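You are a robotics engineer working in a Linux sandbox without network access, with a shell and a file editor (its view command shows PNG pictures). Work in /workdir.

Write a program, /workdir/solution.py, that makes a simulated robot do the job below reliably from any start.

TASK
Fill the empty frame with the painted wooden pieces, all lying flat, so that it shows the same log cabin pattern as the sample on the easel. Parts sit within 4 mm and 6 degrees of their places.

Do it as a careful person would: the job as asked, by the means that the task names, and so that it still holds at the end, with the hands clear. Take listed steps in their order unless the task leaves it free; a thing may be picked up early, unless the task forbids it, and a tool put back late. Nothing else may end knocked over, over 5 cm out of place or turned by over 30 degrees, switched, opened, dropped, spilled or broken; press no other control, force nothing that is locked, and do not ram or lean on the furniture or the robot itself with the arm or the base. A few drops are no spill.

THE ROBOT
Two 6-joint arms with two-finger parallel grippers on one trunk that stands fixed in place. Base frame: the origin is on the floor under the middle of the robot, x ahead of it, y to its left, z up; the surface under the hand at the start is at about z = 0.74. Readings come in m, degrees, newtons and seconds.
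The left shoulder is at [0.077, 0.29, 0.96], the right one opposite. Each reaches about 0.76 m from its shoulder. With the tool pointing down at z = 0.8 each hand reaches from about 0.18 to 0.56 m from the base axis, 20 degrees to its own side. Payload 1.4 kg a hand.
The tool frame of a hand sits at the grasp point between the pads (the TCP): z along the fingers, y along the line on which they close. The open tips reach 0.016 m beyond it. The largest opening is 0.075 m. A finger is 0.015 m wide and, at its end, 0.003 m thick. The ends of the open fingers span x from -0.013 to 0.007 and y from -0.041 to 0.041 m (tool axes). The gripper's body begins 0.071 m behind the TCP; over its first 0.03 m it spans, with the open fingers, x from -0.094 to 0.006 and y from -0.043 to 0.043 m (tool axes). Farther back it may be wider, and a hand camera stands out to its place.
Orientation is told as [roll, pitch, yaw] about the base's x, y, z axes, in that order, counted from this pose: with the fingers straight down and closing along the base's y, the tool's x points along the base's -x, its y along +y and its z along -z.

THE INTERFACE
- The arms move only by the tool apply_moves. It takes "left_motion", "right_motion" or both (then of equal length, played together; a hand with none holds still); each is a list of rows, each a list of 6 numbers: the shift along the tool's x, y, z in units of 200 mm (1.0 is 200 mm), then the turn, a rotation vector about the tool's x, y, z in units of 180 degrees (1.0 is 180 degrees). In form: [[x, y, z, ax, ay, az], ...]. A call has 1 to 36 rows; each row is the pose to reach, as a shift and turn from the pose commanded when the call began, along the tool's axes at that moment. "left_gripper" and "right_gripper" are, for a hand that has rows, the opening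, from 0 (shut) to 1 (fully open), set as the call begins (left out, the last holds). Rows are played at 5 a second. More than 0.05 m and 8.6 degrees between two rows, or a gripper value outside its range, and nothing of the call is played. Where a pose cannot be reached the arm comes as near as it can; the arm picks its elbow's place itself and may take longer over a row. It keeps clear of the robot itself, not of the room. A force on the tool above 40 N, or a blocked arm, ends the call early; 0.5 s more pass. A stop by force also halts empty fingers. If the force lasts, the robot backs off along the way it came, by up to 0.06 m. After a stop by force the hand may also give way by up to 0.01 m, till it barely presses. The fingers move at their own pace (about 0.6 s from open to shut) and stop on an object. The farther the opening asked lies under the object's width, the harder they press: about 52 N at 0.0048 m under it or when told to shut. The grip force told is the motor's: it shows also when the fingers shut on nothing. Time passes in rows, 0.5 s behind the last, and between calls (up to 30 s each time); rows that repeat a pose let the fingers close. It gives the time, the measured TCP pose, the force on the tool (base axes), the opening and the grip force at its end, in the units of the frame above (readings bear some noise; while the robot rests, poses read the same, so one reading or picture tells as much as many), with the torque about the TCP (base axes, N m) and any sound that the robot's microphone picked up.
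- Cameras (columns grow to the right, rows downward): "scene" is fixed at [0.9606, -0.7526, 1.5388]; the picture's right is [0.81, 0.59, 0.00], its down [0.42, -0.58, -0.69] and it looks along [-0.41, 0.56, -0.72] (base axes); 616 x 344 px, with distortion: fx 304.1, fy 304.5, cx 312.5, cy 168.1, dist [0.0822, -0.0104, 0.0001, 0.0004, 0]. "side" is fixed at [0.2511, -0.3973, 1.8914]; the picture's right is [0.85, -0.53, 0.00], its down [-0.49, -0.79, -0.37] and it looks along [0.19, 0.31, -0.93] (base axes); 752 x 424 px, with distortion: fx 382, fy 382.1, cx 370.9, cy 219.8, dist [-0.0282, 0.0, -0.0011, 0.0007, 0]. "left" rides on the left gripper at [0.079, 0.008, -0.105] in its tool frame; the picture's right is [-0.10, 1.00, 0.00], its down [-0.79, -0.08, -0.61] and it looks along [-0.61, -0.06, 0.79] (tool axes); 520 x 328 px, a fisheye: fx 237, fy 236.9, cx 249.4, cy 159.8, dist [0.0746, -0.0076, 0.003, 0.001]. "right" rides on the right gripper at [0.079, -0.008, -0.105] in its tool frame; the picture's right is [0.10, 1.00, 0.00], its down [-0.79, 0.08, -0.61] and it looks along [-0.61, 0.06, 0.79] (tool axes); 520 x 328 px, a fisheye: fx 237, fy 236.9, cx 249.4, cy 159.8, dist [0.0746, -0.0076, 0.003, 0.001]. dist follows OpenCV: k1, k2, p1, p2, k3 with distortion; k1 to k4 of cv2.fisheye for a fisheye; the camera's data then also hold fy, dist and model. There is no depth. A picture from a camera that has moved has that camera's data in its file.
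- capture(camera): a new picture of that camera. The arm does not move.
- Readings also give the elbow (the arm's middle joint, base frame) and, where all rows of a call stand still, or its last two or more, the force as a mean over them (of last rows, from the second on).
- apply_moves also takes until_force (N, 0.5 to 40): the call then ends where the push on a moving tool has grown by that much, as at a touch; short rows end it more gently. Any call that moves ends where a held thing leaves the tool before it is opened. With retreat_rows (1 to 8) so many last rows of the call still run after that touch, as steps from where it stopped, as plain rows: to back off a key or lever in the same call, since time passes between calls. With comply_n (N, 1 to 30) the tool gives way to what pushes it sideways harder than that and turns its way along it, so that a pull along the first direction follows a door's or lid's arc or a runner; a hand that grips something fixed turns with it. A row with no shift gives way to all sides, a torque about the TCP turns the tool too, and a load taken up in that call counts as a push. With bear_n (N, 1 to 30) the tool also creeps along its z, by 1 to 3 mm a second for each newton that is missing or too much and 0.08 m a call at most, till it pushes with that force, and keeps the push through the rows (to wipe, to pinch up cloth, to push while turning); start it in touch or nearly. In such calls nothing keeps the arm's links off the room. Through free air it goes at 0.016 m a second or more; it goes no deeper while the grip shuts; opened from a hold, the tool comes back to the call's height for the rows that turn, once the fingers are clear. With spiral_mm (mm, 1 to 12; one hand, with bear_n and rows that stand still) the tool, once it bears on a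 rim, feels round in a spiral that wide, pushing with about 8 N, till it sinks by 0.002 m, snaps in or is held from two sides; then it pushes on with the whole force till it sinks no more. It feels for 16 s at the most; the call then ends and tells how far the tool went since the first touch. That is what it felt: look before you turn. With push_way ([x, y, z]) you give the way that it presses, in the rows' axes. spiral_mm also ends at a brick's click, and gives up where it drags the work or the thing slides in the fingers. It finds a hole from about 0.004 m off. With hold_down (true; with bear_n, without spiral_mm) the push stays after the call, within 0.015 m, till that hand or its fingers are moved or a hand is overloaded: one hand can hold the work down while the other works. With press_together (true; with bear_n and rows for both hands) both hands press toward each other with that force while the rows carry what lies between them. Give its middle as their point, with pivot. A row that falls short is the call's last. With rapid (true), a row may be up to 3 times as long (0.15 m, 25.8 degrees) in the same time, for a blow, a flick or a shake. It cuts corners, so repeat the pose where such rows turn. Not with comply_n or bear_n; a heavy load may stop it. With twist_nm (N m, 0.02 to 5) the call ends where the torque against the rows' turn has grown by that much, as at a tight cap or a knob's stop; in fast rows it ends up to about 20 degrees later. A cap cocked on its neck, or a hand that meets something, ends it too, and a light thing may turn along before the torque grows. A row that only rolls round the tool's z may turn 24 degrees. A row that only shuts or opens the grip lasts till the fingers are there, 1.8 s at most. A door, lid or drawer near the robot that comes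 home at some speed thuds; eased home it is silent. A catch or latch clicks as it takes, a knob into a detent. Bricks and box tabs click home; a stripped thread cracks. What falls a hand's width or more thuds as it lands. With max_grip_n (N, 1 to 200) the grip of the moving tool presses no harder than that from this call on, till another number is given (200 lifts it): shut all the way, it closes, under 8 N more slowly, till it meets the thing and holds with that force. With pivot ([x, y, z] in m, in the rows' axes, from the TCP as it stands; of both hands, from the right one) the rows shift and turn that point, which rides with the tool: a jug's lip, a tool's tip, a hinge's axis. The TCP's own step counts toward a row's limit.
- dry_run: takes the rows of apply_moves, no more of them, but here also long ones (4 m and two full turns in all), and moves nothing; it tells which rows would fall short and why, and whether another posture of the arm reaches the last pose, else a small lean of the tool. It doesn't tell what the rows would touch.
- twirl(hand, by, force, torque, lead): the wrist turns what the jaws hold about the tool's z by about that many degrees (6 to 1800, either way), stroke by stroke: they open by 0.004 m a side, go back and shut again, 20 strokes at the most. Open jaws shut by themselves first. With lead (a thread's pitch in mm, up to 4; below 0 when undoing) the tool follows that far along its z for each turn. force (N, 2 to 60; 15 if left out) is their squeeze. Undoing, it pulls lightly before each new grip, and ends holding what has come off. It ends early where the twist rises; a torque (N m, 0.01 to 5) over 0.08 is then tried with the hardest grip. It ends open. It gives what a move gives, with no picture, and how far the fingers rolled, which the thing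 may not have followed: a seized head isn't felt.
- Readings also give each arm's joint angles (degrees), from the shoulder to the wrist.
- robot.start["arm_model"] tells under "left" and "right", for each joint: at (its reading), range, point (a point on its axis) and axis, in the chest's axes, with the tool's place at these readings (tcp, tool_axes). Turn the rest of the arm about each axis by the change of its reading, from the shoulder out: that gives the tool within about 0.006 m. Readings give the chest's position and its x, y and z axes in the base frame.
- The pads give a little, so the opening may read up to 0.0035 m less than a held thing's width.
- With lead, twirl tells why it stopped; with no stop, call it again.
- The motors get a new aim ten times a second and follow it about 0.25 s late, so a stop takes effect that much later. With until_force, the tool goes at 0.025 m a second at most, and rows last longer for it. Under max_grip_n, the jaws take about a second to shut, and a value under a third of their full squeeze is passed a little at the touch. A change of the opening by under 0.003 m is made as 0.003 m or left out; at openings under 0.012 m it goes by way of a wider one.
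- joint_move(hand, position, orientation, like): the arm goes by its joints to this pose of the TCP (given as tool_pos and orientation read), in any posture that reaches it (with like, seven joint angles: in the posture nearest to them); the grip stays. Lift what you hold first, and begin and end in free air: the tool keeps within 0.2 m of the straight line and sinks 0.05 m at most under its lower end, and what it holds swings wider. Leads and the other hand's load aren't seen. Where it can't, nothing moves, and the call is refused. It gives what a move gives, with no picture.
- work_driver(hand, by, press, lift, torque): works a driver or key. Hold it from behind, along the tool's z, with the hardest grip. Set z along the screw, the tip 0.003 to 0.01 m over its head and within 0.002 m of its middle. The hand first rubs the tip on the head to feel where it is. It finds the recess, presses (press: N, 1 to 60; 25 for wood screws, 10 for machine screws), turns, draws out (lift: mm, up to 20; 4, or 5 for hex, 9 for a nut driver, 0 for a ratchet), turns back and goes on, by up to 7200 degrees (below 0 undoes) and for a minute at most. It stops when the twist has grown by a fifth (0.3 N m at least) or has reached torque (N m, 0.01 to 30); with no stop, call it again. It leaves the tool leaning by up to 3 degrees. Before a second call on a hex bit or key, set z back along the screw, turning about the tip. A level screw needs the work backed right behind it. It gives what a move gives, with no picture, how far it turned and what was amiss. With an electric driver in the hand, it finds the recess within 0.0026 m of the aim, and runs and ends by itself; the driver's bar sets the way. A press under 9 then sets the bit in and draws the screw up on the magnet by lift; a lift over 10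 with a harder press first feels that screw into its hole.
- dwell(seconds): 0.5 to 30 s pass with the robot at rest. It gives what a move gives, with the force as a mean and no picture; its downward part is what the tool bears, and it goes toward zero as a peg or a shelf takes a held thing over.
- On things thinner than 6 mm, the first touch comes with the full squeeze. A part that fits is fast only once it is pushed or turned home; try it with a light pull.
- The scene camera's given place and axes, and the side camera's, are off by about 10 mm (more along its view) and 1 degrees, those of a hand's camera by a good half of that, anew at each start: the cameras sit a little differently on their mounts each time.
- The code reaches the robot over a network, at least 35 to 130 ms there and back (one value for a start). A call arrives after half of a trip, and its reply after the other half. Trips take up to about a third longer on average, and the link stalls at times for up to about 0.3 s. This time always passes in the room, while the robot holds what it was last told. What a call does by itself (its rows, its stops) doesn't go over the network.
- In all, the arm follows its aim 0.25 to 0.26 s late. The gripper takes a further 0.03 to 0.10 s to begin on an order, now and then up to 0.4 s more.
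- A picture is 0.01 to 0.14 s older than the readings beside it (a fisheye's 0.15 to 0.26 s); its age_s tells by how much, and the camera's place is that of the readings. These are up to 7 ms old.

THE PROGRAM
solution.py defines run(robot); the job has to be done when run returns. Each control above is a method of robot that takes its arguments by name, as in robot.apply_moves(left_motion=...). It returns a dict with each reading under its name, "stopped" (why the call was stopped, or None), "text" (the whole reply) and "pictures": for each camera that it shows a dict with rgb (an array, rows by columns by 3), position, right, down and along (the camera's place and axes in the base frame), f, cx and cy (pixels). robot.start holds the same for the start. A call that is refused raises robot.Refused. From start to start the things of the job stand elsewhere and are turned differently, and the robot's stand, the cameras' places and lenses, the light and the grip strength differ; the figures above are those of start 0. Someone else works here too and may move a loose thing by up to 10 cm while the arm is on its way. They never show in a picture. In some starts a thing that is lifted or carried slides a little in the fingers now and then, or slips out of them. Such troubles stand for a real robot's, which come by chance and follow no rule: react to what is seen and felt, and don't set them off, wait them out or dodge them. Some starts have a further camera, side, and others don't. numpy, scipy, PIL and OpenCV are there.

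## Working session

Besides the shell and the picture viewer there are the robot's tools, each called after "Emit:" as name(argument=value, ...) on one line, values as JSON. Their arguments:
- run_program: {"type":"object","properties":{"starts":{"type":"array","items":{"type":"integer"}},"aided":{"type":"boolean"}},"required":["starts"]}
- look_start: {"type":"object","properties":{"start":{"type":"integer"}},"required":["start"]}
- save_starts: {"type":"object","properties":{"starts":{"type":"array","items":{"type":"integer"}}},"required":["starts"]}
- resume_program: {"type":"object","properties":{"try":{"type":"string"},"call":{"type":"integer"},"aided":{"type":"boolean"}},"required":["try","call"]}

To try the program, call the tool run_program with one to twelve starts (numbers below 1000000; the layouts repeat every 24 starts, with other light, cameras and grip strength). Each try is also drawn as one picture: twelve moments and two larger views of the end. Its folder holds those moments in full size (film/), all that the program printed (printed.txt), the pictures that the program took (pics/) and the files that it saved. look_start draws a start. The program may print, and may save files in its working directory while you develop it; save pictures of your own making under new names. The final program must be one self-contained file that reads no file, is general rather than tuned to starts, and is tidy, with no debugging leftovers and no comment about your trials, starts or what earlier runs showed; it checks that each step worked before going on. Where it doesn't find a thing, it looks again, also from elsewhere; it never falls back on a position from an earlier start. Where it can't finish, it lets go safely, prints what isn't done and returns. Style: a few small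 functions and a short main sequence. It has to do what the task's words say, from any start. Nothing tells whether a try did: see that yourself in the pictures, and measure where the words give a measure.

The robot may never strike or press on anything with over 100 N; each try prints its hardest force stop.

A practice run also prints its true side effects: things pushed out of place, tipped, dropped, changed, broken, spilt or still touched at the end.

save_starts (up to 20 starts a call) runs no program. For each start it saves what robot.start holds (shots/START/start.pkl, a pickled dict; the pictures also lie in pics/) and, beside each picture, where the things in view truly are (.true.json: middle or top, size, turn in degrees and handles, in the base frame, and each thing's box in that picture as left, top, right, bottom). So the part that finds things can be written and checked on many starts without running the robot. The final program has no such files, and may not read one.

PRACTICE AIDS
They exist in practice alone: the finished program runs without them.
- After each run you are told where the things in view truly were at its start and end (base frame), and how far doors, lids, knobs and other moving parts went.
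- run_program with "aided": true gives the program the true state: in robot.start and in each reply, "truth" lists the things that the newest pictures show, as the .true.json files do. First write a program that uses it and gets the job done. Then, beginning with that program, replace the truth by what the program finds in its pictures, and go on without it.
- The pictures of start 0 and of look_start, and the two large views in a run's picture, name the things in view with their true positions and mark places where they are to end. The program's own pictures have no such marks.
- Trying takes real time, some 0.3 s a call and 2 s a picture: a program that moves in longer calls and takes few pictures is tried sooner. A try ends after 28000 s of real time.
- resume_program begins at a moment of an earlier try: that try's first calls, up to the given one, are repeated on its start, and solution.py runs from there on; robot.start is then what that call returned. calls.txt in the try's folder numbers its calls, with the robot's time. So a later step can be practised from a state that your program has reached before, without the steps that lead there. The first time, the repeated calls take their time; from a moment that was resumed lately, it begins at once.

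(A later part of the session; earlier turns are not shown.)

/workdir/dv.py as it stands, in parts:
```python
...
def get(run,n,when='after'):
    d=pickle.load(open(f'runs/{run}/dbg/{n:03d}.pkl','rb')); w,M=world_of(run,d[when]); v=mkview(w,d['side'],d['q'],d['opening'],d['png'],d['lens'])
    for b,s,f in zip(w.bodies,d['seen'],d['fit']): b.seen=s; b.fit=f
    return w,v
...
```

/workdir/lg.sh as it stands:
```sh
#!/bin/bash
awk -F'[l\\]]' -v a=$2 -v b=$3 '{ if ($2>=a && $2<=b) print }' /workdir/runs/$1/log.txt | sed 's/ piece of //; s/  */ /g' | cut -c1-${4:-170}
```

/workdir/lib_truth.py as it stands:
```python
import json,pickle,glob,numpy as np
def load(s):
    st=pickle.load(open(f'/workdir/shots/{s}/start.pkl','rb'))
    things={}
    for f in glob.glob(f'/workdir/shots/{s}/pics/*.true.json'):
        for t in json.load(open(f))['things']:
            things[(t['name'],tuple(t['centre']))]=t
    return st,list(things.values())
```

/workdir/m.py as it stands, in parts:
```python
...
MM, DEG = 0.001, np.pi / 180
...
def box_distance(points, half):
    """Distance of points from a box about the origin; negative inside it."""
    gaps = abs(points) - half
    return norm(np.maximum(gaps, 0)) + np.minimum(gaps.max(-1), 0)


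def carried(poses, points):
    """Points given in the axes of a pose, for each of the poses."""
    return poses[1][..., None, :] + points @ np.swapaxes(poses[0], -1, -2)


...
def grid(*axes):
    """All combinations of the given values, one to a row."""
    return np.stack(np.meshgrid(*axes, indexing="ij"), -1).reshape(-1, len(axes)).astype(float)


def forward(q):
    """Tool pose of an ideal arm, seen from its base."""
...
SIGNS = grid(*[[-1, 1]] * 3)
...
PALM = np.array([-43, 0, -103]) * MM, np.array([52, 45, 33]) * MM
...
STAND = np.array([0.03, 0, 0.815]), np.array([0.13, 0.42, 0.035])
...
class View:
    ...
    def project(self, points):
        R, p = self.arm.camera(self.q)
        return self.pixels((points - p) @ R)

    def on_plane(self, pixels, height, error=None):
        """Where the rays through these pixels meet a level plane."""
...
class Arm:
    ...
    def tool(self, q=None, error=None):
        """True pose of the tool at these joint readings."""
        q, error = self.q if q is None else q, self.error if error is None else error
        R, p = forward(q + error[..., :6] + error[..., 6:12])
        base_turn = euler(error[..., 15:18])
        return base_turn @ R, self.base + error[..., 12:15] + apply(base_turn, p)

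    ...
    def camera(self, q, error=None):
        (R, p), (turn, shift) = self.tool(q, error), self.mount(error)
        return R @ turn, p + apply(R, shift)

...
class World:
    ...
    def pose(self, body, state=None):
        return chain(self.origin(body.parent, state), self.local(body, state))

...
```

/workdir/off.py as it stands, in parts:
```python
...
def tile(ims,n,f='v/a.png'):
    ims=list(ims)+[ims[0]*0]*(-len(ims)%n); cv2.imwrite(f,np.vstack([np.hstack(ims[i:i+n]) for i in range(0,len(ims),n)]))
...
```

```bash
cd /workdir && cat off.py; cat mock.py; cat rp.py
```

```text
import pickle,glob,sys,time as _t
import numpy as np
from lib_truth import load
def src(parts):
    return ''.join(open(f).read() for f in sorted(glob.glob('/workdir/src/[%s]_*.py'%parts)))
open('/workdir/m.py','w').write(src('a-y'))
from m import *
import m
np.set_printoptions(precision=2,suppress=True,linewidth=200)
RUNS={0:'012',2:'013',6:'013',9:'013',13:'013',15:'013',20:'013',23:'013'}
class Rb: pass
def survey_views(s):
    rb=Rb(); rb.start=load(s)[0]; w=World(rb); V=[]; G=[]
    for tag,h,r,pic in pickle.load(open(f'runs/{RUNS[s]}_start{s}/log.pkl','rb')):
        a=w.arms[h=='left']; a.read(r); (V if tag=='survey' else G).append(View(pic,a))
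    return w,V,G
PAL=np.array([[0,0,255],[255,255,255],[0,170,0],[0,230,255],[255,60,0],[220,150,255],[160,0,120],[170,220,220],[160,160,0],[20,40,70],[90,130,170],[0,0,0]],np.uint8)
def overlay(w,v,sc=1.5):
    im=cv2.resize((255*(v.rgb[:,:,::-1]/255.)**0.7).astype(np.uint8),None,fx=sc,fy=sc,interpolation=cv2.INTER_CUBIC)
    for b in w.bodies:
        if b.known:
            rows=w.edges_in_sight(v,[b])
            if len(rows):
              for u in w.edge_pixels(v,w.state[None],rows,w.edges[rows,0])[0]: cv2.circle(im,tuple(int(x) for x in (u+0.5)*sc),1,(0,255,0) if b.seen else (0,0,255),-1)
    return im
def tile(ims,n,f='v/a.png'):
    ims=list(ims)+[ims[0]*0]*(-len(ims)%n); cv2.imwrite(f,np.vstack([np.hstack(ims[i:i+n]) for i in range(0,len(ims),n)]))
def compare(w,s,verbose=False):
    T=load(s%24)[1]; A=[];B=[];dy=[];miss=[]
    for t in T:
        n=t['name'].split()[0]; b=w.frame if n=='empty' else [p for p in w.pieces if COLOURS[p.colour]==n and abs(2*p.half[0]-t['size'][0])<.002][0]
        if not b.known: miss.append(f"{n}{t['size'][0]}"); continue
        R,p=w.pose(b); A.append(p[:2]); B.append(t['centre'][:2]); dy.append(wrap(angles_of(R)[2]-t['yaw']*DEG,np.pi/2 if n in('empty','red') else np.pi))
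    A,B=np.array(A),np.array(B); a=np.median(dy); 
    for _ in range(3):
        E=(A-A.mean(0))@rot(2,a)[:2,:2]-(B-B.mean(0)); E-=np.median(E,0); C=B-B.mean(0); g=norm(E)<0.02; a+=(C[g,0]*E[g,1]-C[g,1]*E[g,0]).sum()/(C[g]**2).sum()
    print(s,'missing',miss,[str(p) for p in w.pieces if not p.known and p.colour==8],'shift',np.median(A-B,0)/MM,'rot %.2f'%(a/DEG),'err med %.1f max %.1f frame %.1f'%(np.median(norm(E))/MM,norm(E).max()/MM,norm(E[0])/MM),'yaw rms %.2f'%(np.std(dy)/DEG),'scale %.4f'%((C*E).sum()/(C**2).sum()),'sample',w.sample[:3],(w.sample[3:]/DEG).round())
def pin(w,s,doubt):
    for b in w.bodies: b.known=False
    for t in load(s%24)[1]:
        n=t['name'].split()[0]; b=w.frame if n=='empty' else [p for p in w.pieces if COLOURS[p.colour]==n and abs(2*p.half[0]-t['size'][0])<.002][0]
        w.put(b,(rot(2,t['yaw']*DEG),np.array(t['centre'])),doubt)
"""kinematic mock: ideal arm, perfect knowledge"""
from off import *
import types
L=pickle.load(open('layouts.pkl','rb')); EA=pickle.load(open('easels.pkl','rb'))
class Mock:
    class Refused(Exception): pass
    def __init__(s):
        s.start=load(0)[0]; s.pose={}; s.w={'left':.075,'right':.075}; s.t=0; s.worst=0; s.calls=0
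    def rep(s):
        r={'stopped':None}
        for h,(R,p) in s.pose.items(): r[h+'_orientation']=angles_of(R@DOWN)/DEG; r[h+'_tool_pos']=p; r[h+'_gripper_width']=s.w[h]
        return r
    def joint_move(s,hand,position,orientation): s.pose[hand]=euler(np.array(orientation)*DEG)@DOWN,np.array(position); s.t+=1.3; return s.rep()
    def apply_moves(s,**k):
        h='left' if 'left_motion' in k else 'right'; rows=np.array(k[h+'_motion']); assert len(rows)<=36
        a=np.r_[np.zeros((1,6)),rows]; Rr=Rotation.from_rotvec(a[:,3:]*np.pi)
        assert norm(np.diff(a[:,:3],axis=0)).max()*.2<.05 and (Rr[:-1].inv()*Rr[1:]).magnitude().max()<8.6*DEG
        s.pose[h]=chain(s.pose[h],(Rr[-1].as_matrix(),rows[-1,:3]*.2)); s.t+=.2*len(rows)+.6; s.calls+=1
        if h+'_gripper' in k: s.w[h]=k[h+'_gripper']*.075 or s.shut
        return s.rep()
def setup(s):
    rb=Mock(); w=World(rb); e=EA[s]; w.sample=np.array(e); w.easel=easel_boxes(w.sample)
    w.table=np.full((len(np.arange(-0.1,1.0,CELL)),len(np.arange(-1.0,.9,CELL))),.3)
    for t in L[s]:
        if t['name']=='empty':
            yaw=e[3]+wrap(t['yaw']-e[3],np.pi/2); w.put(w.frame,(rot(2,yaw),np.r_[t['xy'],TABLE+.007]),LYING)
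        else:
            b=min((p for p in w.pieces if COLOURS[p.colour]==t['name'] and not p.known),key=lambda p:abs(2*p.half[0]-t['L']))
            w.put(b,(rot(2,t['yaw']),np.r_[t['xy'],TABLE+.009]),LYING)
    for a in w.arms: a.friction*=0; a.sag*=0; a.jump(a.station(*PARKED))
    return rb,w
m.discover=lambda *a:True
def fake_look(w,arm,piece=None):
    w.robot.t+=2.3
    for b in w.bodies: b.seen=True; b.fit=1
    return True
m.look=fake_look
ev=[]
def tr(name):
    f=getattr(m,name)
    def g(w,*a,**k):
        p=[x for x in a if isinstance(x,Body)][0]; w.robot.shut=2*p.half[1]-.002
        if name=='pick' and (abs(a[2][0][1,2])>.05 or abs(a[2][0][0,2])>.55): ev.append('~%.0f/%.0f'%(np.arcsin(a[2][0][0,2])/DEG,np.arcsin(a[2][0][1,2])/DEG))
        if name=='push' and not p.parent: ev.append('(%.0f)'%(np.arccos(-a[1][1][0][2,2])/DEG))
        r=f(w,*a,**k); ev.append({'pick':'','rest':'R','seat':'S','push':'n' if p.parent else 'd'}[name]+('!' if r is False else '')+(str(round(a[3]/MM)) if name=='seat' and a[3] else '')); return r
    setattr(m,name,g)
for n in ('pick','rest','seat','push'):
    if hasattr(m,n): tr(n)
_play=Arm.play
def play(a,aims,opening=None):
    if len(aims)<=4 and abs(aims[-1]-a.aim).max()>.2:
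        st=np.array([a.aim,*aims]); path=np.concatenate([np.linspace(x,y,14) for x,y in zip(st,st[1:])])
        g=room(W[0],a.tool(path),opening or .018,held=held_by(W[0],a)).min()
        if g<.004: ev.append('<%.0f>'%(g/MM))
    return _play(a,aims,opening)
Arm.play=play; W=[0]
if __name__=='__main__':
  for s in map(int,sys.argv[1:]) if sys.argv[1:] else range(24):
    rb,w=setup(s); W[0]=w; out=[]; t=time.process_time()
    for n in ORDER:
        p=w.pieces[n]; ev.clear(); ok=m.lay(w,p); e=''.join(ev)
        if e!='S': out.append(f"{COLOURS[p.colour][:3]}{2*p.half[0]/MM:.0f}:{e}"+('' if ok else ' FAIL'))
        if not ok: w.put(p,chain(w.pose(w.frame),slot_pose(p)),LYING,w.frame)
    print(s,'t%.0f cpu%.0f'%(rb.t,time.process_time()-t),' '.join(out))
from dv import *
import os
def replay(run,upto=999,hook=None,remap=True):
    w,M=world_of(run,None); last=M['snap']
    if remap:
        w2=World(w.robot)
        for a,b in zip(w2.arms,w.arms): a.given_mount=b.given_mount; a.q=b.q
        w=w2; make_map(w,[mkview(w,*v) for v in M['views']])
    n=0
    while n<upto and os.path.exists(f'runs/{run}/dbg/{n+1:03d}.pkl'):
        n+=1; d=pickle.load(open(f'runs/{run}/dbg/{n:03d}.pkl','rb')); s=d['before']; new=[]
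        for a,x in zip(w.arms,s['arms']): a.q,a.opening=x[0],x[2]
        for b,(par,k,play),old in zip(w.bodies,s['b'],last['b']):
            P={None:None,'frame':w.frame,'right':w.arms[0],'left':w.arms[1]}[par]; x=s['state'][b.index].copy()
            if k and (par!=old[0] or abs(x-last['state'][b.index]).max()>1e-9):
                if par=='frame' and run<'017': x[2]+=.002
                w.put(b,chain(w.origin(P),(euler(x[3:]),x[:3])),HELD if par in('left','right') else getattr(m,'SEATED',LYING) if par else LYING,P); new.append(b)
            elif k and b.known: w.stir(b,np.sqrt(np.maximum(np.diag(s['cov'])[b.index]-np.diag(last['cov'])[b.index],0)))
            if not k: b.known=False; b.parent=None
        v=mkview(w,d['side'],d['q'],d['opening'],d['png'],d['lens']); w.absorb(v); last=d['after']
        if hook: hook(w,v,n,new)
    return w,v
def gaps(w,p): return (gaps_of(w,p)[0][:,:2]/MM).ravel()
if __name__=='__main__':
  for run in sys.argv[1:]:
    first={}; ff=[]
    def hook(w,v,n,new):
        if w.frame.shown>4: ff.append(w.frame.fit)
        for b in new:
            if b.parent is w.frame: first[b]=(n,gaps(w,b),b.fit,b.shown)
    w,v=replay(run,hook=hook); print(run,'frame fit',np.percentile(ff,[5,25,50]))
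    for b,(n,g,f,sh) in first.items(): print(f'  l{n}',COLOURS[b.colour],round(2*b.half[0]/MM),g.round(1),'f%.2f s%.0f'%(f,sh),'end',gaps(w,b).round(1))
```

```bash
cd /workdir && sed -i 's/rows=w.edges_in_sight(v,\[b\])/rows=w.edges_in_sight(v,[b])[0]/' off.py && python dv.py 026_start0 185 187 216 218
```

```text
(no output)
```

View /workdir/v/a.png

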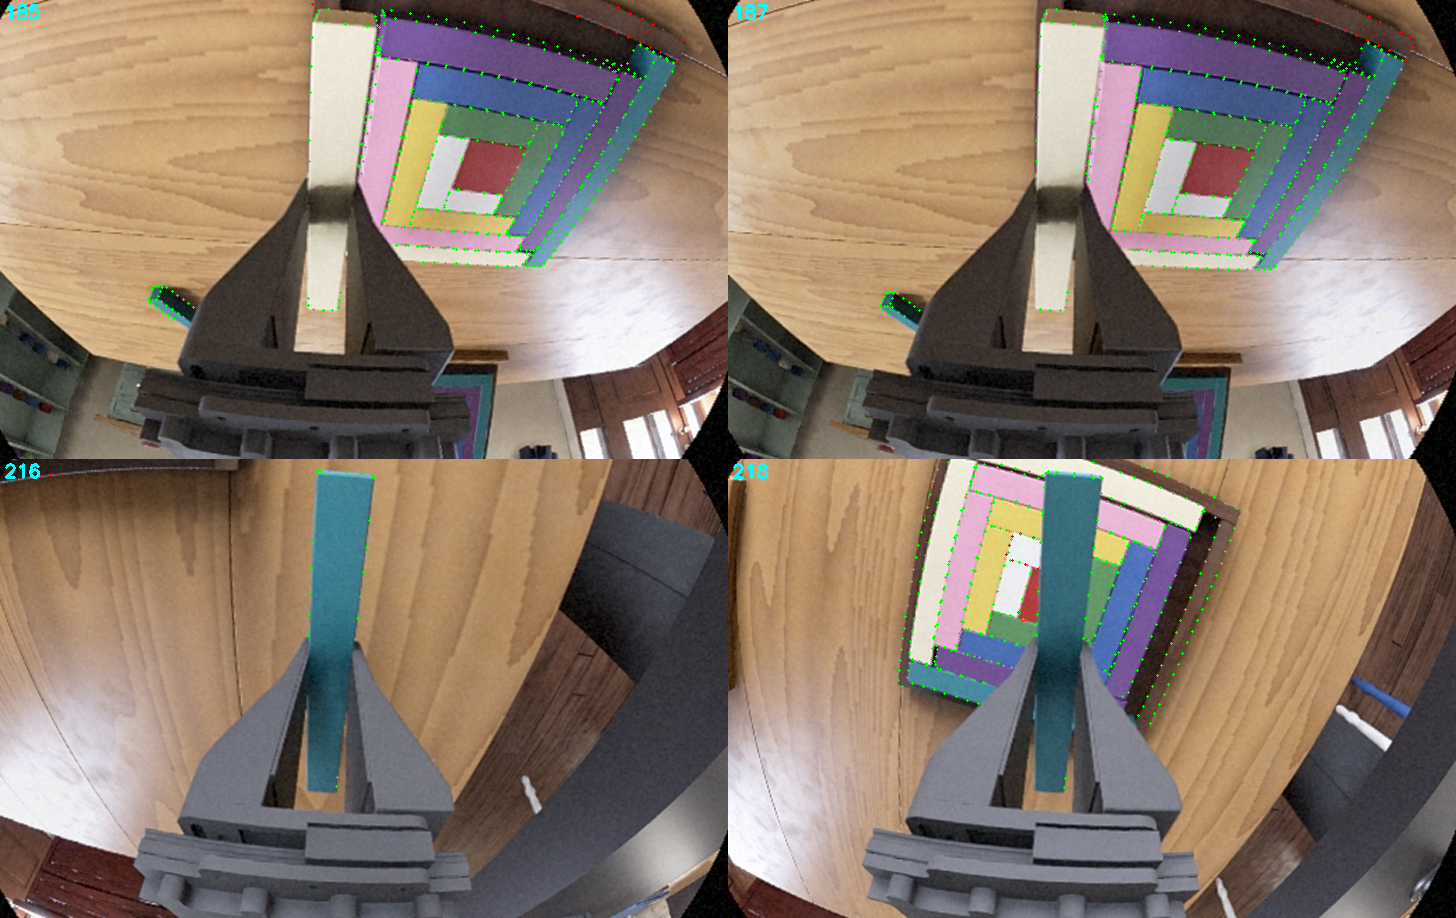

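```bash
cd /workdir && ./lg.sh 026_start15 34 41 200; python dv.py 026_start15 35 36 37 38 39 40
```

```text
[c152 l34] look r 0.15s frame 1 0.80 [ 439. -390.] -44.2
[c152 l34] -> inspect True gaps [-1.1 0.6 -3.3 -1. 0.7 0.8] roll -0.2 fit 0.90
[c152 l34] -> examine None gaps [-0.4 0.5 -0. -0.4 0.7 -0. ] roll -0.0 fit 0.90
[c152 l34] -> lay True gaps [-0.4 0.5 -0. -0.4 0.7 -0. ] roll -0.0 fit 0.90
[c152 l34] lay pink108 mm
[c152 l34] pick right pink108 mm tilt 10 roll -0 along -20
[c154 l35] look r 0.09s frame 0 0.00 [ 439. -390.1] -44.2
[c156 l35] glide [ 2.6 -2.9 -39.3] miss [-2.5 6. 48.8] [ 1.2 -0.3 -0.5] dq [-0.97, -9.49, -3.9, 14.7, -0.07, -0.48] STOPPED
[c157 l35] glide [ 0. 0. 45.] miss [ 0.3 -1.4 0.9] [-0.6 0.1 -0.1] dq [0.13, -0.45, 0.03, -0.24, 0.0, 0.22] 
[c157 l35] -> pick False
[c157 l35] pick right pink108 mm tilt 10 roll -0 along -20
[c159 l36] look r 0.09s frame 0 0.00 [ 439. -390.1] -44.2
[c161 l36] glide [ 2.3 0.3 -41. ] miss [-1. 5.1 44.5] [ 0.5 -0.1 -0.1] dq [-0.37, -9.27, -3.09, 12.93, 0.05, -0.22] STOPPED
[c162 l36] glide [ 0. 0. 45.] miss [-0.4 -1.5 1.7] [-0.4 -0. -0.1] dq [-0.09, -0.29, -0.25, 0.11, -0.07, -0.04] 
[c162 l36] -> pick False
[c162 l36] pick right pink108 mm tilt 10 roll -0 along -20
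[c164 l37] look r 0.10s frame 0 0.00 [ 439. -390.1] -44.2
[c165 l37] glide [ 1.7 2.6 -38.6] miss [-1.3 -1.7 19.3] [-0.3 -0. 0.1] dq [-0.24, -3.95, -1.64, 5.37, -0.01, -0.33] 
[c166 l38] look r 0.10s frame 0 0.00 [ 438.9 -390.1] -44.2
[c168 l38] glide [ 1.2 1.6 -37.3] miss [-0.8 3.5 32. ] [ 0.8 -0.1 -0.2] dq [-0.33, -7.01, -1.84, 9.72, 0.0, -0.15] STOPPED
[c169 l38] glide [ 0. 0. 45.] miss [ 0.2 -1.9 0.8] [-0.4 0.1 0. ] dq [0.17, -0.14, -0.19, -0.1, 0.05, 0.13] 
[c169 l38] -> pick False
[c169 l38] push pink108 mm right out lean 0 [ 48.4 -43.4 -0.1]
[c171 l39] look r 0.22s frame 1 0.69 [ 439. -390.] -44.2
[c172 l39] glide [0. 0. 5.] miss [ 0.5 -1.5 1.5] [-0.7 -0.2 -0.1] dq [0.0, -0.65, 0.06, -0.11, -0.07, 0.1] 
[c172 l39] -> push None
[c172 l39] find pink108 mm
[c172 l39] inspect pink108 mm
[c174 l40] look r 0.17s frame 1 0.80 [ 439.1 -390. ] -44.2
[c174 l40] -> inspect True
[c174 l40] -> find True
[c174 l40] pick right pink108 mm tilt 10 roll -0 along -20
[c176 l41] look r 0.09s frame 0 0.00 [ 439.1 -390. ] -44.2
[c178 l41] glide [ 1.6 -2.3 -35.3] miss [-1.1 7.2 43.3] [1.1 0.2 1. ] dq [-0.06, -8.77, -3.25, 13.21, 0.46, -0.99] STOPPED
[c179 l41] glide [ 0. 0. 45.] miss [-0.6 -1.6 2. ] [-0.6 0. -0.2] dq [-0.15, -0.46, -0.19, 0.07, -0.06, 0.02] 
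[c179 l41] -> pick False
[c179 l41] pick right pink108 mm tilt 10 roll -0 along -20
```

View /workdir/v/a.png

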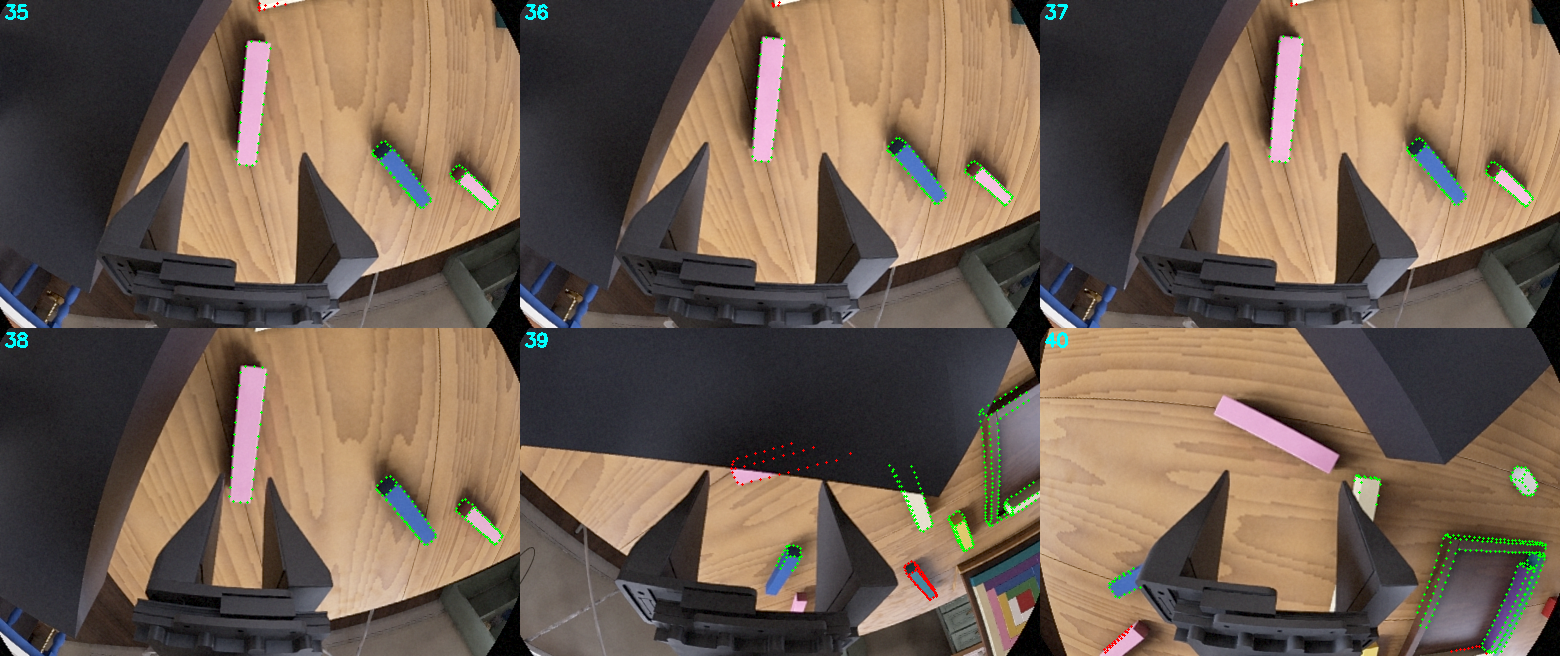

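```bash
cd /workdir && ls shots/15/pics; python - <<'E'
import cv2,numpy as np,glob
ims=[]
for f in ['shots/15/pics/000_scene.png','shots/15/pics/000_side.png','shots/0/pics/000_side.png']:
    im=cv2.imread(f)
    if im is not None: ims.append(cv2.resize(im,(1200,675),interpolation=cv2.INTER_CUBIC))
cv2.imwrite('v/a.png',np.vstack(ims[:2]))
E
```

```text
000_left.json
000_left.png
000_left.true.json
000_right.json
000_right.png
000_right.true.json
000_scene.json
000_scene.png
000_scene.true.json
000_side.json
000_side.png
000_side.true.json
```

View /workdir/v/a.png

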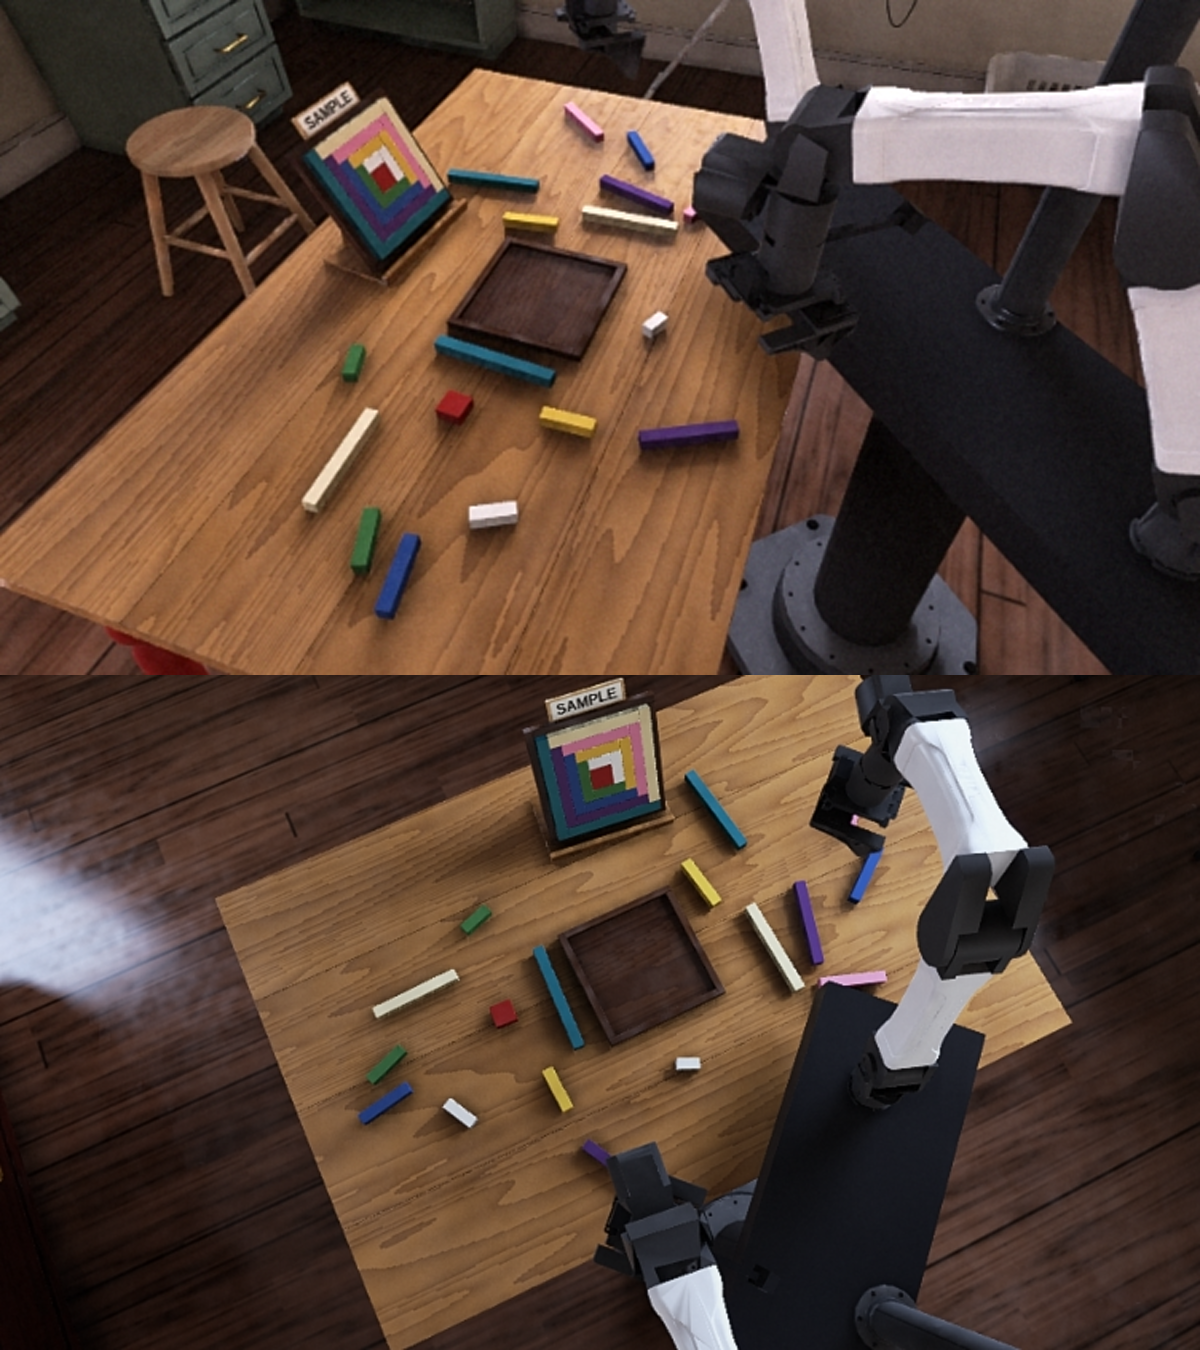

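```bash
cd /workdir && cat > t12.py <<'E'
from dv import *
run=sys.argv[1]; ims=[]
for n in map(int,sys.argv[2:]):
    w,v=get(run,n); sc=1.5
    im=cv2.resize((255*(v.rgb[:,:,::-1]/255.)**0.45).astype(np.uint8),None,fx=sc,fy=sc,interpolation=cv2.INTER_CUBIC)
    C=STAND[0]+SIGNS*STAND[1]
    for i in range(8):
        for j in range(i):
            if (SIGNS[i]!=SIGNS[j]).sum()==1:
                for u in v.project(np.linspace(C[i],C[j],120)): cv2.circle(im,tuple(int(x) for x in (u+.5)*sc),1,(0,255,0) if SIGNS[i][2]+SIGNS[j][2]>0 else (0,0,255),-1)
    print(n,v.arm.camera(v.q)[1],v.arm.tool(v.q)[1],'read',forward(v.q)[1]+v.arm.base,v.q/DEG, w.pose(w.pieces[9])[1],v.arm.error[12:15])
    ims.append(im)
tile(ims,2)
E
python t12.py 026_start15 35 38 39 40
```

```text
35 [ 0.15 -0.45  0.95] [ 0.09 -0.49  0.82] read [ 0.08 -0.48  0.82] [-99.33   5.79 139.96  41.72  -6.53  52.91] [ 0.11 -0.48  0.75] [-0.  0. -0.]
38 [ 0.15 -0.46  0.93] [ 0.09 -0.49  0.8 ] read [ 0.09 -0.49  0.8 ] [-98.31   9.61 141.49  35.43  -6.4   53.43] [ 0.11 -0.48  0.75] [-0.  0. -0.]
39 [ 0.07 -0.38  0.94] [ 0.08 -0.47  0.82] read [ 0.08 -0.47  0.83] [-82.89  -0.06 142.53  39.     1.31   2.61] [ 0.11 -0.48  0.75] [-0.  0. -0.]
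40 [ 0.12 -0.49  0.95] [ 0.14 -0.5   0.81] read [ 0.14 -0.5   0.81] [-57.88  37.1  109.46  62.65  10.01 -15.94] [ 0.11 -0.48  0.75] [-0.  0. -0.]
```

View /workdir/v/a.png

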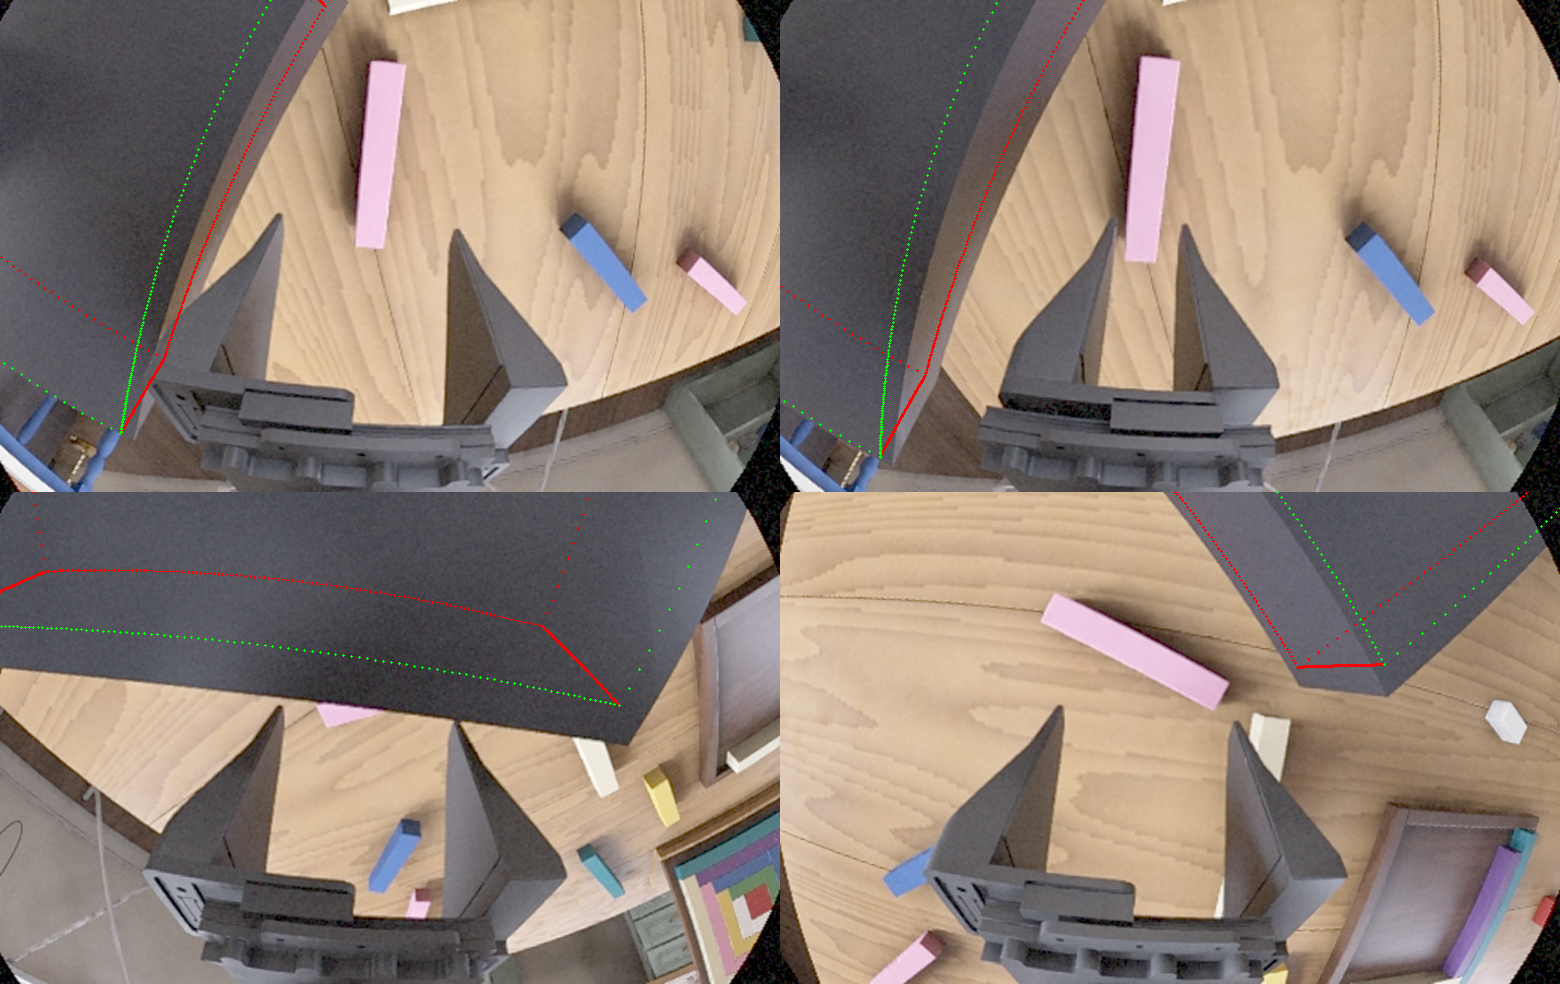

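```bash
cd /workdir && cat > t13.py <<'E'
from dv import *
from scipy.optimize import least_squares
np.set_printoptions(precision=4)
w,a=get('026_start15',39); w2,b=get('026_start15',40)
r=least_squares(lambda p:np.r_[a.project(p[None])[0]-[418.2,168.2],b.project(p[None])[0]-[404.8,135.5]],[.16,-.42,.85]); print(r.x,r.fun, w.arms[0].error[12:18])
print(b.on_plane(np.array([[346.2,128.8]]),.78))
f=open('runs/026_start15/glides.pkl','rb'); n=0
try:
  while 1:
    side,q0,a0,aims,q,t,op,ok=pickle.load(f)
    if abs(q-aims[-1]).max()>3*DEG and n<14:
        n+=1; arm=w.arms[0]
        for name,qq in (('goal',aims[-1]),('after',q)):
            R,p=forward(qq); palm=carried((R,p+arm.base),PALM[0]+grid(*[np.linspace(-1,1,7)]*3)*PALM[1])
            print(name,p+arm.base,'%.1f %.1f'%(box_distance(palm-STAND[0],STAND[1]).min()/MM,box_distance(palm-STAND[0],STAND[1]+[.005,.01,0]).min()/MM),ok,end=' ')
        print()
except EOFError: pass
E
python t13.py; grep -rl "dry_run" *.py src_old1 runs/*/ 2>/dev/null | head; grep -h "fall short\|falls short\|fell short" -r runs/*/printed.txt runs/*/calls.txt 2>/dev/null | cut -c1-400 | sort | uniq -c | sort -rn | head -8
```

```text
[ 0.1653 -0.4296  0.8584] [ 0.3968  0.0643 -0.3324 -0.1468] [-0.0032  0.0003 -0.003  -0.0045 -0.0057 -0.0049]
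[[ 0.1687 -0.4243  0.78  ]]
goal [ 0.0859 -0.4822  0.7812] 26.5 16.7 False after [ 0.0834 -0.4802  0.8336] 61.3 57.7 False 
goal [ 0.0891 -0.4827  0.7818] 27.0 17.1 False after [ 0.0861 -0.4813  0.8292] 57.2 53.5 False 
goal [ 0.089  -0.4827  0.7819] 26.9 17.1 True after [ 0.0856 -0.4879  0.8041] 40.1 33.1 True 
goal [ 0.0881 -0.4817  0.7636] 25.8 15.8 False after [ 0.086  -0.4827  0.7989] 34.2 27.0 False 
goal [ 0.0874 -0.4827  0.7819] 26.5 16.7 False after [ 0.085  -0.4792  0.8282] 56.1 52.7 False 
goal [ 0.0896 -0.4821  0.7819] 26.3 16.5 False after [ 0.0857 -0.4837  0.8167] 47.9 42.9 False 
goal [ 0.0896 -0.4823  0.7819] 26.5 16.7 True after [ 0.0869 -0.487   0.8024] 38.6 31.5 True 
goal [ 0.0861 -0.4808  0.7635] 24.9 14.9 True after [ 0.0844 -0.4852  0.7847] 29.3 19.7 True 
goal [ 0.0884 -0.4807  0.7633] 24.9 14.9 True after [ 0.0854 -0.4849  0.7845] 28.9 19.3 True 
goal [ 0.0886 -0.4807  0.7633] 24.9 14.9 True after [ 0.0862 -0.4848  0.7845] 28.8 19.2 True 
goal [ 0.0865 -0.4904  0.8338] 63.5 59.1 True after [ 0.0863 -0.4891  0.8479] 75.8 72.3 True 
goal [ 0.0768 -0.4664  0.8271] 57.3 51.9 True after [ 0.077  -0.4678  0.8468] 75.2 70.8 True 
goal [ 0.0777 -0.4724  0.8564] 84.9 80.7 True after [ 0.0781 -0.4709  0.8707] 97.5 94.0 True 
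goal [ 0.1371 -0.5019  0.8139] 75.2 64.9 True after [ 0.1365 -0.5022  0.8345] 84.7 75.9 True 
x1.py
runs/004_start0/calls.txt
runs/004_start0/solution.py
runs/018_start5/calls.txt
runs/018_start5/solution.py
runs/019_start5/solution.py
      1 0.24915671348571777 {'stopped': None, 'text': 'right hand would fall short: row 1 (row 1: joint 4 at its end (1 is at the shoulder); short by 0.119 m and 0.0 degrees; no clear posture reaches the last pose from here; it does with the tool turned by [0.0, -30.0, 0.0] degrees about the base axes)', 'right hand would fall short': 'row 1 (row 1: joint 4 at its end (1 is at the shoulder); short by 0.11
```

```bash
cd /workdir && ./lg.sh 026_start1 0 34 175 | grep -v "shut\|inspect"
```

```text
[c48 l0] map: missing []
[c48 l0] lay teal180 mm
[c48 l0] pick left teal180 mm tilt 0 roll -22 along -28
[c51 l1] look l 0.10s frame 0 0.00 [ 559. -154.3] 9.6
[c52 l1] glide [ 2.4 -2.2 -39.5] miss [-0.5 -0.1 -0.7] [-0. 0.2 -0. ] dq [-0.0, 0.09, -0.08, 0.16, 0.04, 0.03] 
[c53 l2] look l 0.10s frame 0 0.00 [ 559. -154.3] 9.6
[c54 l2] glide [ 1.3 -1.6 -18.1] miss [-1.4 -0. -0.1] [ 0.1 0.4 -0.1] dq [-0.01, 0.07, -0.25, 0.61, 0.0, 0.08] 
[c56 l2] glide [ 0. 0. 50.] miss [-2.5 0.4 -4.9] [0. 0.6 0. ] dq [0.02, 0.13, 0.67, -0.19, 0.0, 0.0] 
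[c57 l3] look l 0.10s frame 0 0.00 [ 559. -154.3] 9.6 held 1 0.72 [ 28.6 -0.1 -19.9] [ 0.1 -0.3 -0. ]
[c57 l3] -> pick True
[c57 l3] rest left teal180 mm
[c59 l4] look l 0.15s frame 1 0.85 [ 559.1 -154.2] 9.6 held 1 0.68 [ 29.8 -0.1 -20.2] [ 0.1 -0.8 -0.1]
[c60 l4] glide [ 2.2 -3.4 -54.2] miss [-1. -0.3 -0.5] [-0.1 0.2 -0.3] dq [-0.05, -0.03, 0.13, -0.07, 0.24, 0.26] 
[c62 l4] glide [ 0. 0. 18.] miss [ 0.4 0.2 -1.8] [0.1 0. 0. ] dq [0.03, 0.3, -0.14, -0.02, -0.04, 0.03] 
[c63 l4] glide [ 0. 0. 30.] miss [ 0.6 0.6 -1.6] [0.1 0.1 0.1] dq [0.11, 0.12, 0.15, -0.18, 0.05, 0.01] 
[c64 l5] look l 0.13s frame 1 0.69 [ 558.9 -154.2] 9.6
[c64 l5] -> rest None
[c64 l5] pick right teal180 mm tilt -10 roll 0 along 38
[c68 l6] look r 0.12s frame 1 0.78 [ 559. -154.2] 9.6
[c69 l6] glide [0. 0. 5.] miss [2. 0.5 0.7] [ 0. -0.1 -0.1] dq [-0.15, 0.18, -0.39, 0.09, 0.04, -0.04] 
[c69 l6] -> pick False
[c69 l6] pick right teal180 mm tilt 20 roll 0 along -31
[c71 l7] look r 0.16s frame 0 0.00 [ 559.1 -153.9] 9.6
[c72 l7] glide [ 2.8 -12.7 -36.6] miss [-4.6 2.3 -4. ] [-0.2 0.1 -0.2] dq [-0.03, -0.83, 2.42, -1.62, 0.22, 0.15] 
[c73 l8] look r 0.11s frame 0 0.00 [ 559.1 -153.9] 9.6
[c74 l8] glide [ 0. 0. 40.] miss [-3.4 4.3 0.9] [-0.1 -0.1 0.1] dq [0.16, -0.17, -0.16, 0.14, 0.01, 0.03] 
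[c74 l8] -> pick False
[c74 l8] push teal180 mm right out lean 12 [-40.5 50.8 0. ]
[c76 l9] look r 0.09s frame 0 0.00 [ 559.1 -153.9] 9.6
[c77 l9] glide [0. 0. 5.] miss [ 0.4 -1. 3.8] [-0.1 -0.3 -0. ] dq [-0.08, -0.27, -0.26, 0.22, -0.07, -0.05] 
[c77 l9] -> push None
[c77 l9] find teal180 mm
[c79 l10] look r 0.08s frame 0 0.00 [ 559.1 -153.9] 9.6
[c81 l11] look r 0.08s frame 0 0.00 [ 559.1 -153.9] 9.6
[c83 l12] look r 0.08s frame 0 0.00 [ 559.1 -153.9] 9.6
[c85 l13] look r 0.10s frame 0 0.00 [ 559.1 -153.9] 9.6
[c87 l14] look r 0.11s frame 0 0.00 [ 559.2 -153.8] 9.6
[c89 l15] look r 0.13s frame 1 0.89 [ 559.2 -153.8] 9.6
[c91 l16] look r 0.15s frame 1 0.88 [ 559.2 -153.8] 9.6
[c93 l17] look r 0.14s frame 1 0.84 [ 559.2 -153.8] 9.6
[c95 l18] look r 0.21s frame 1 0.75 [ 559.2 -153.8] 9.6
[c95 l18] -> find True
[c95 l18] pick right teal180 mm tilt 10 roll 0 along -38
[c97 l19] look r 0.14s frame 1 0.83 [ 559.2 -153.8] 9.6
[c98 l19] glide [0. 0. 5.] miss [ 1. -0.3 0.2] [ 0.1 -0.1 -0. ] dq [-0.16, -0.02, -0.04, -0.06, 0.01, -0.14] 
[c98 l19] -> pick False
[c98 l19] pick right teal180 mm tilt 10 roll -22 along 26
[c100 l20] look r 0.10s frame 0 0.00 [ 559.1 -153.7] 9.6
[c101 l20] glide [0. 0. 5.] miss [0.2 1. 1.1] [-0. 0. 0.1] dq [0.09, -0.16, 0.06, 0.1, -0.01, -0.01] 
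[c101 l20] -> pick False
[c101 l20] pick right teal180 mm tilt 10 roll 0 along -38
[c103 l21] look r 0.14s frame 1 0.79 [ 559. -153.9] 9.6
[c104 l21] glide [0. 0. 5.] miss [1.6 0.6 1.6] [ 0.2 -0.1 -0. ] dq [-0.18, -0.05, -0.4, 0.28, -0.12, -0.16] 
[c104 l21] -> pick False
[c104 l21] push teal180 mm right out lean 44 [-55.8 33.3 0. ]
[c106 l22] look r 0.08s frame 0 0.00 [ 559. -153.9] 9.6
[c107 l22] glide [0. 0. 5.] miss [-0.4 1.2 -2.7] [0.3 0.3 0.1] dq [0.02, 0.19, -0.05, 0.28, -0.19, 0.04] 
[c107 l22] -> push None
[c107 l22] pick right teal180 mm tilt 20 roll -21 along -32
[c109 l23] look r 0.09s frame 0 0.00 [ 559. -153.9] 9.6
[c110 l23] glide [ -0.8 -3.3 -44.4] miss [-0.9 0.5 1. ] [-0.1 0.2 0. ] dq [0.05, -0.36, 0.46, 0.02, 0.19, -0.07] 
[c111 l24] look r 0.07s frame 0 0.00 [ 559. -153.9] 9.6
[c112 l24] glide [ 1.1 -0.7 -19.6] miss [-0.7 1.4 -0.7] [0.2 0.3 0.1] dq [0.06, -0.04, 0.13, 0.22, -0.03, -0.03] 
[c114 l24] glide [ 0. 0. 50.] miss [1.2 0.5 5.9] [-0.2 -0.3 0.1] dq [0.1, -0.42, -0.36, 0.39, 0.01, 0.02] 
[c115 l25] look r 0.10s frame 0 0.00 [ 559. -153.9] 9.6 held 1 0.67 [ 22.5 0.1 -30. ] [ 0.2 20.5 -0.1]
[c115 l25] -> pick True
[c115 l25] seat right teal180 mm short 0
[c117 l26] look r 0.15s frame 1 0.92 [ 559.1 -153.9] 9.6 held 1 0.54 [ 21.7 0.1 -29.7] [ 0.2 20.1 -0.1]
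[c118 l26] glide [ -1. 1. -33.] miss [-1.7 -0.1 -3.8] [-0.1 0.5 -0.1] dq [0.02, 0.41, 0.07, 0.06, -0.14, 0.14] 
[c119 l27] look r 0.16s frame 1 0.80 [ 559.1 -153.9] 9.6 held 1 0.58 [ 22.3 0.1 -29.5] [ 0.2 19.9 -0.1]
[c120 l27] glide [ 0.9 0.7 -11.7] miss [-1.4 -1.2 -2.1] [-0.3 0.5 -0. ] dq [-0.01, 0.36, -0.24, 0.48, 0.08, -0.03] 
[c121 l27] glide [1.4 1.2 2.1] miss [-0. -0.9 -1. ] [-0.1 0.2 -0.2] dq [-0.09, 0.27, -0.31, 0.31, -0.01, 0.06] 
[c122 l27] glide [6.2 9.5 1. ] miss [-1.2 -3.3 -1. ] [-0.5 0.2 -0.6] dq [-0.17, -0.16, 0.52, 0.1, 0.4, 0.37] 
[c123 l27] glide [-0.7 3. -7.6] miss [-1.8 -3.6 -3.4] [-0.9 0.7 0.1] dq [-0.11, 0.48, -0.23, 0.7, 0.37, -0.34] 
[c125 l27] glide [ 0. 0. 18.] miss [-0.5 -0.2 -2.4] [-0.1 -0. -0. ] dq [0.05, 0.08, 0.42, -0.48, 0.11, 0.05] 
[c126 l27] glide [ 0. 0. 30.] miss [ 0. -0.9 -1.6] [-0. 0.2 -0. ] dq [-0.11, 0.21, -0.05, 0.03, -0.09, -0.08] 
[c127 l28] look r 0.15s frame 1 0.89 [ 559.5 -154.1] 9.7
[c127 l28] -> seat None gaps [ 1.1 1.8 -5. 1.2 -1.4 2.5] roll 1.1 fit 0.87
[c127 l28] examine teal180 mm
[c129 l29] look r 0.23s frame 1 0.68 [ 558.5 -154.3] 9.7
[c131 l30] look r 0.20s frame 1 0.71 [ 558.5 -154.3] 9.7
[c133 l31] look r 0.25s frame 1 0.63 [ 558.4 -154.4] 9.7
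[c133 l31] -> examine None gaps [ 2.9 0.6 -6.8 3.3 -2.5 4.5] roll -3.3 fit 0.88
[c133 l31] push teal180 mm right in lean 5 [16.1 0. 0. ]
[c135 l32] look r 0.16s frame 1 0.60 [ 558.4 -154.4] 9.7
[c136 l32] glide [ 2.3 -4. -36.3] miss [-0.6 0.3 -0.3] [-0.1 0.1 0.1] dq [0.08, 0.06, -0.03, 0.1, -0.01, -0.03] 
[c137 l33] look r 0.19s frame 0 0.40 [ 558.4 -154.3] 9.7
[c138 l33] glide [ 1.2 -1.2 -18.2] miss [ 0.4 0.8 -0.1] [-0.1 -0.2 -0. ] dq [0.11, 0.07, -0.1, -0.12, 0.17, 0.14] 
[c139 l33] glide [15.4 1.9 0.1] miss [-4.5 -0.5 1.2] [-0.4 0.5 0.1] dq [0.28, -0.48, 0.68, 0.39, 0.08, 0.19] 
[c140 l33] glide [-7.9 -1.3 20. ] miss [-0.1 0.7 -1.2] [-0. -0. -0.3] dq [0.09, 0.22, -0.11, -0.12, 0.05, 0.39] 
[c141 l33] glide [ 0. 0. 30.] miss [ 1.2 -1. -1.2] [-0.1 -0.1 0.1] dq [-0.14, 0.11, 0.1, -0.27, 0.11, -0.24] 
[c142 l34] look r 0.24s frame 1 0.47 [ 558.9 -157.6] 9.2
[c142 l34] -> push None gaps [ -5. -0.7 -2.4 -3.6 -13.9 16.2] roll -4.3 fit 0.70
[c142 l34] pick right teal180 mm tilt 10 roll 0 along -83
```

```bash
cd /workdir && python dv.py 026_start1 6 7 8 9 18 19 20 21 22 23 24 25
```

```text
(no output)
```

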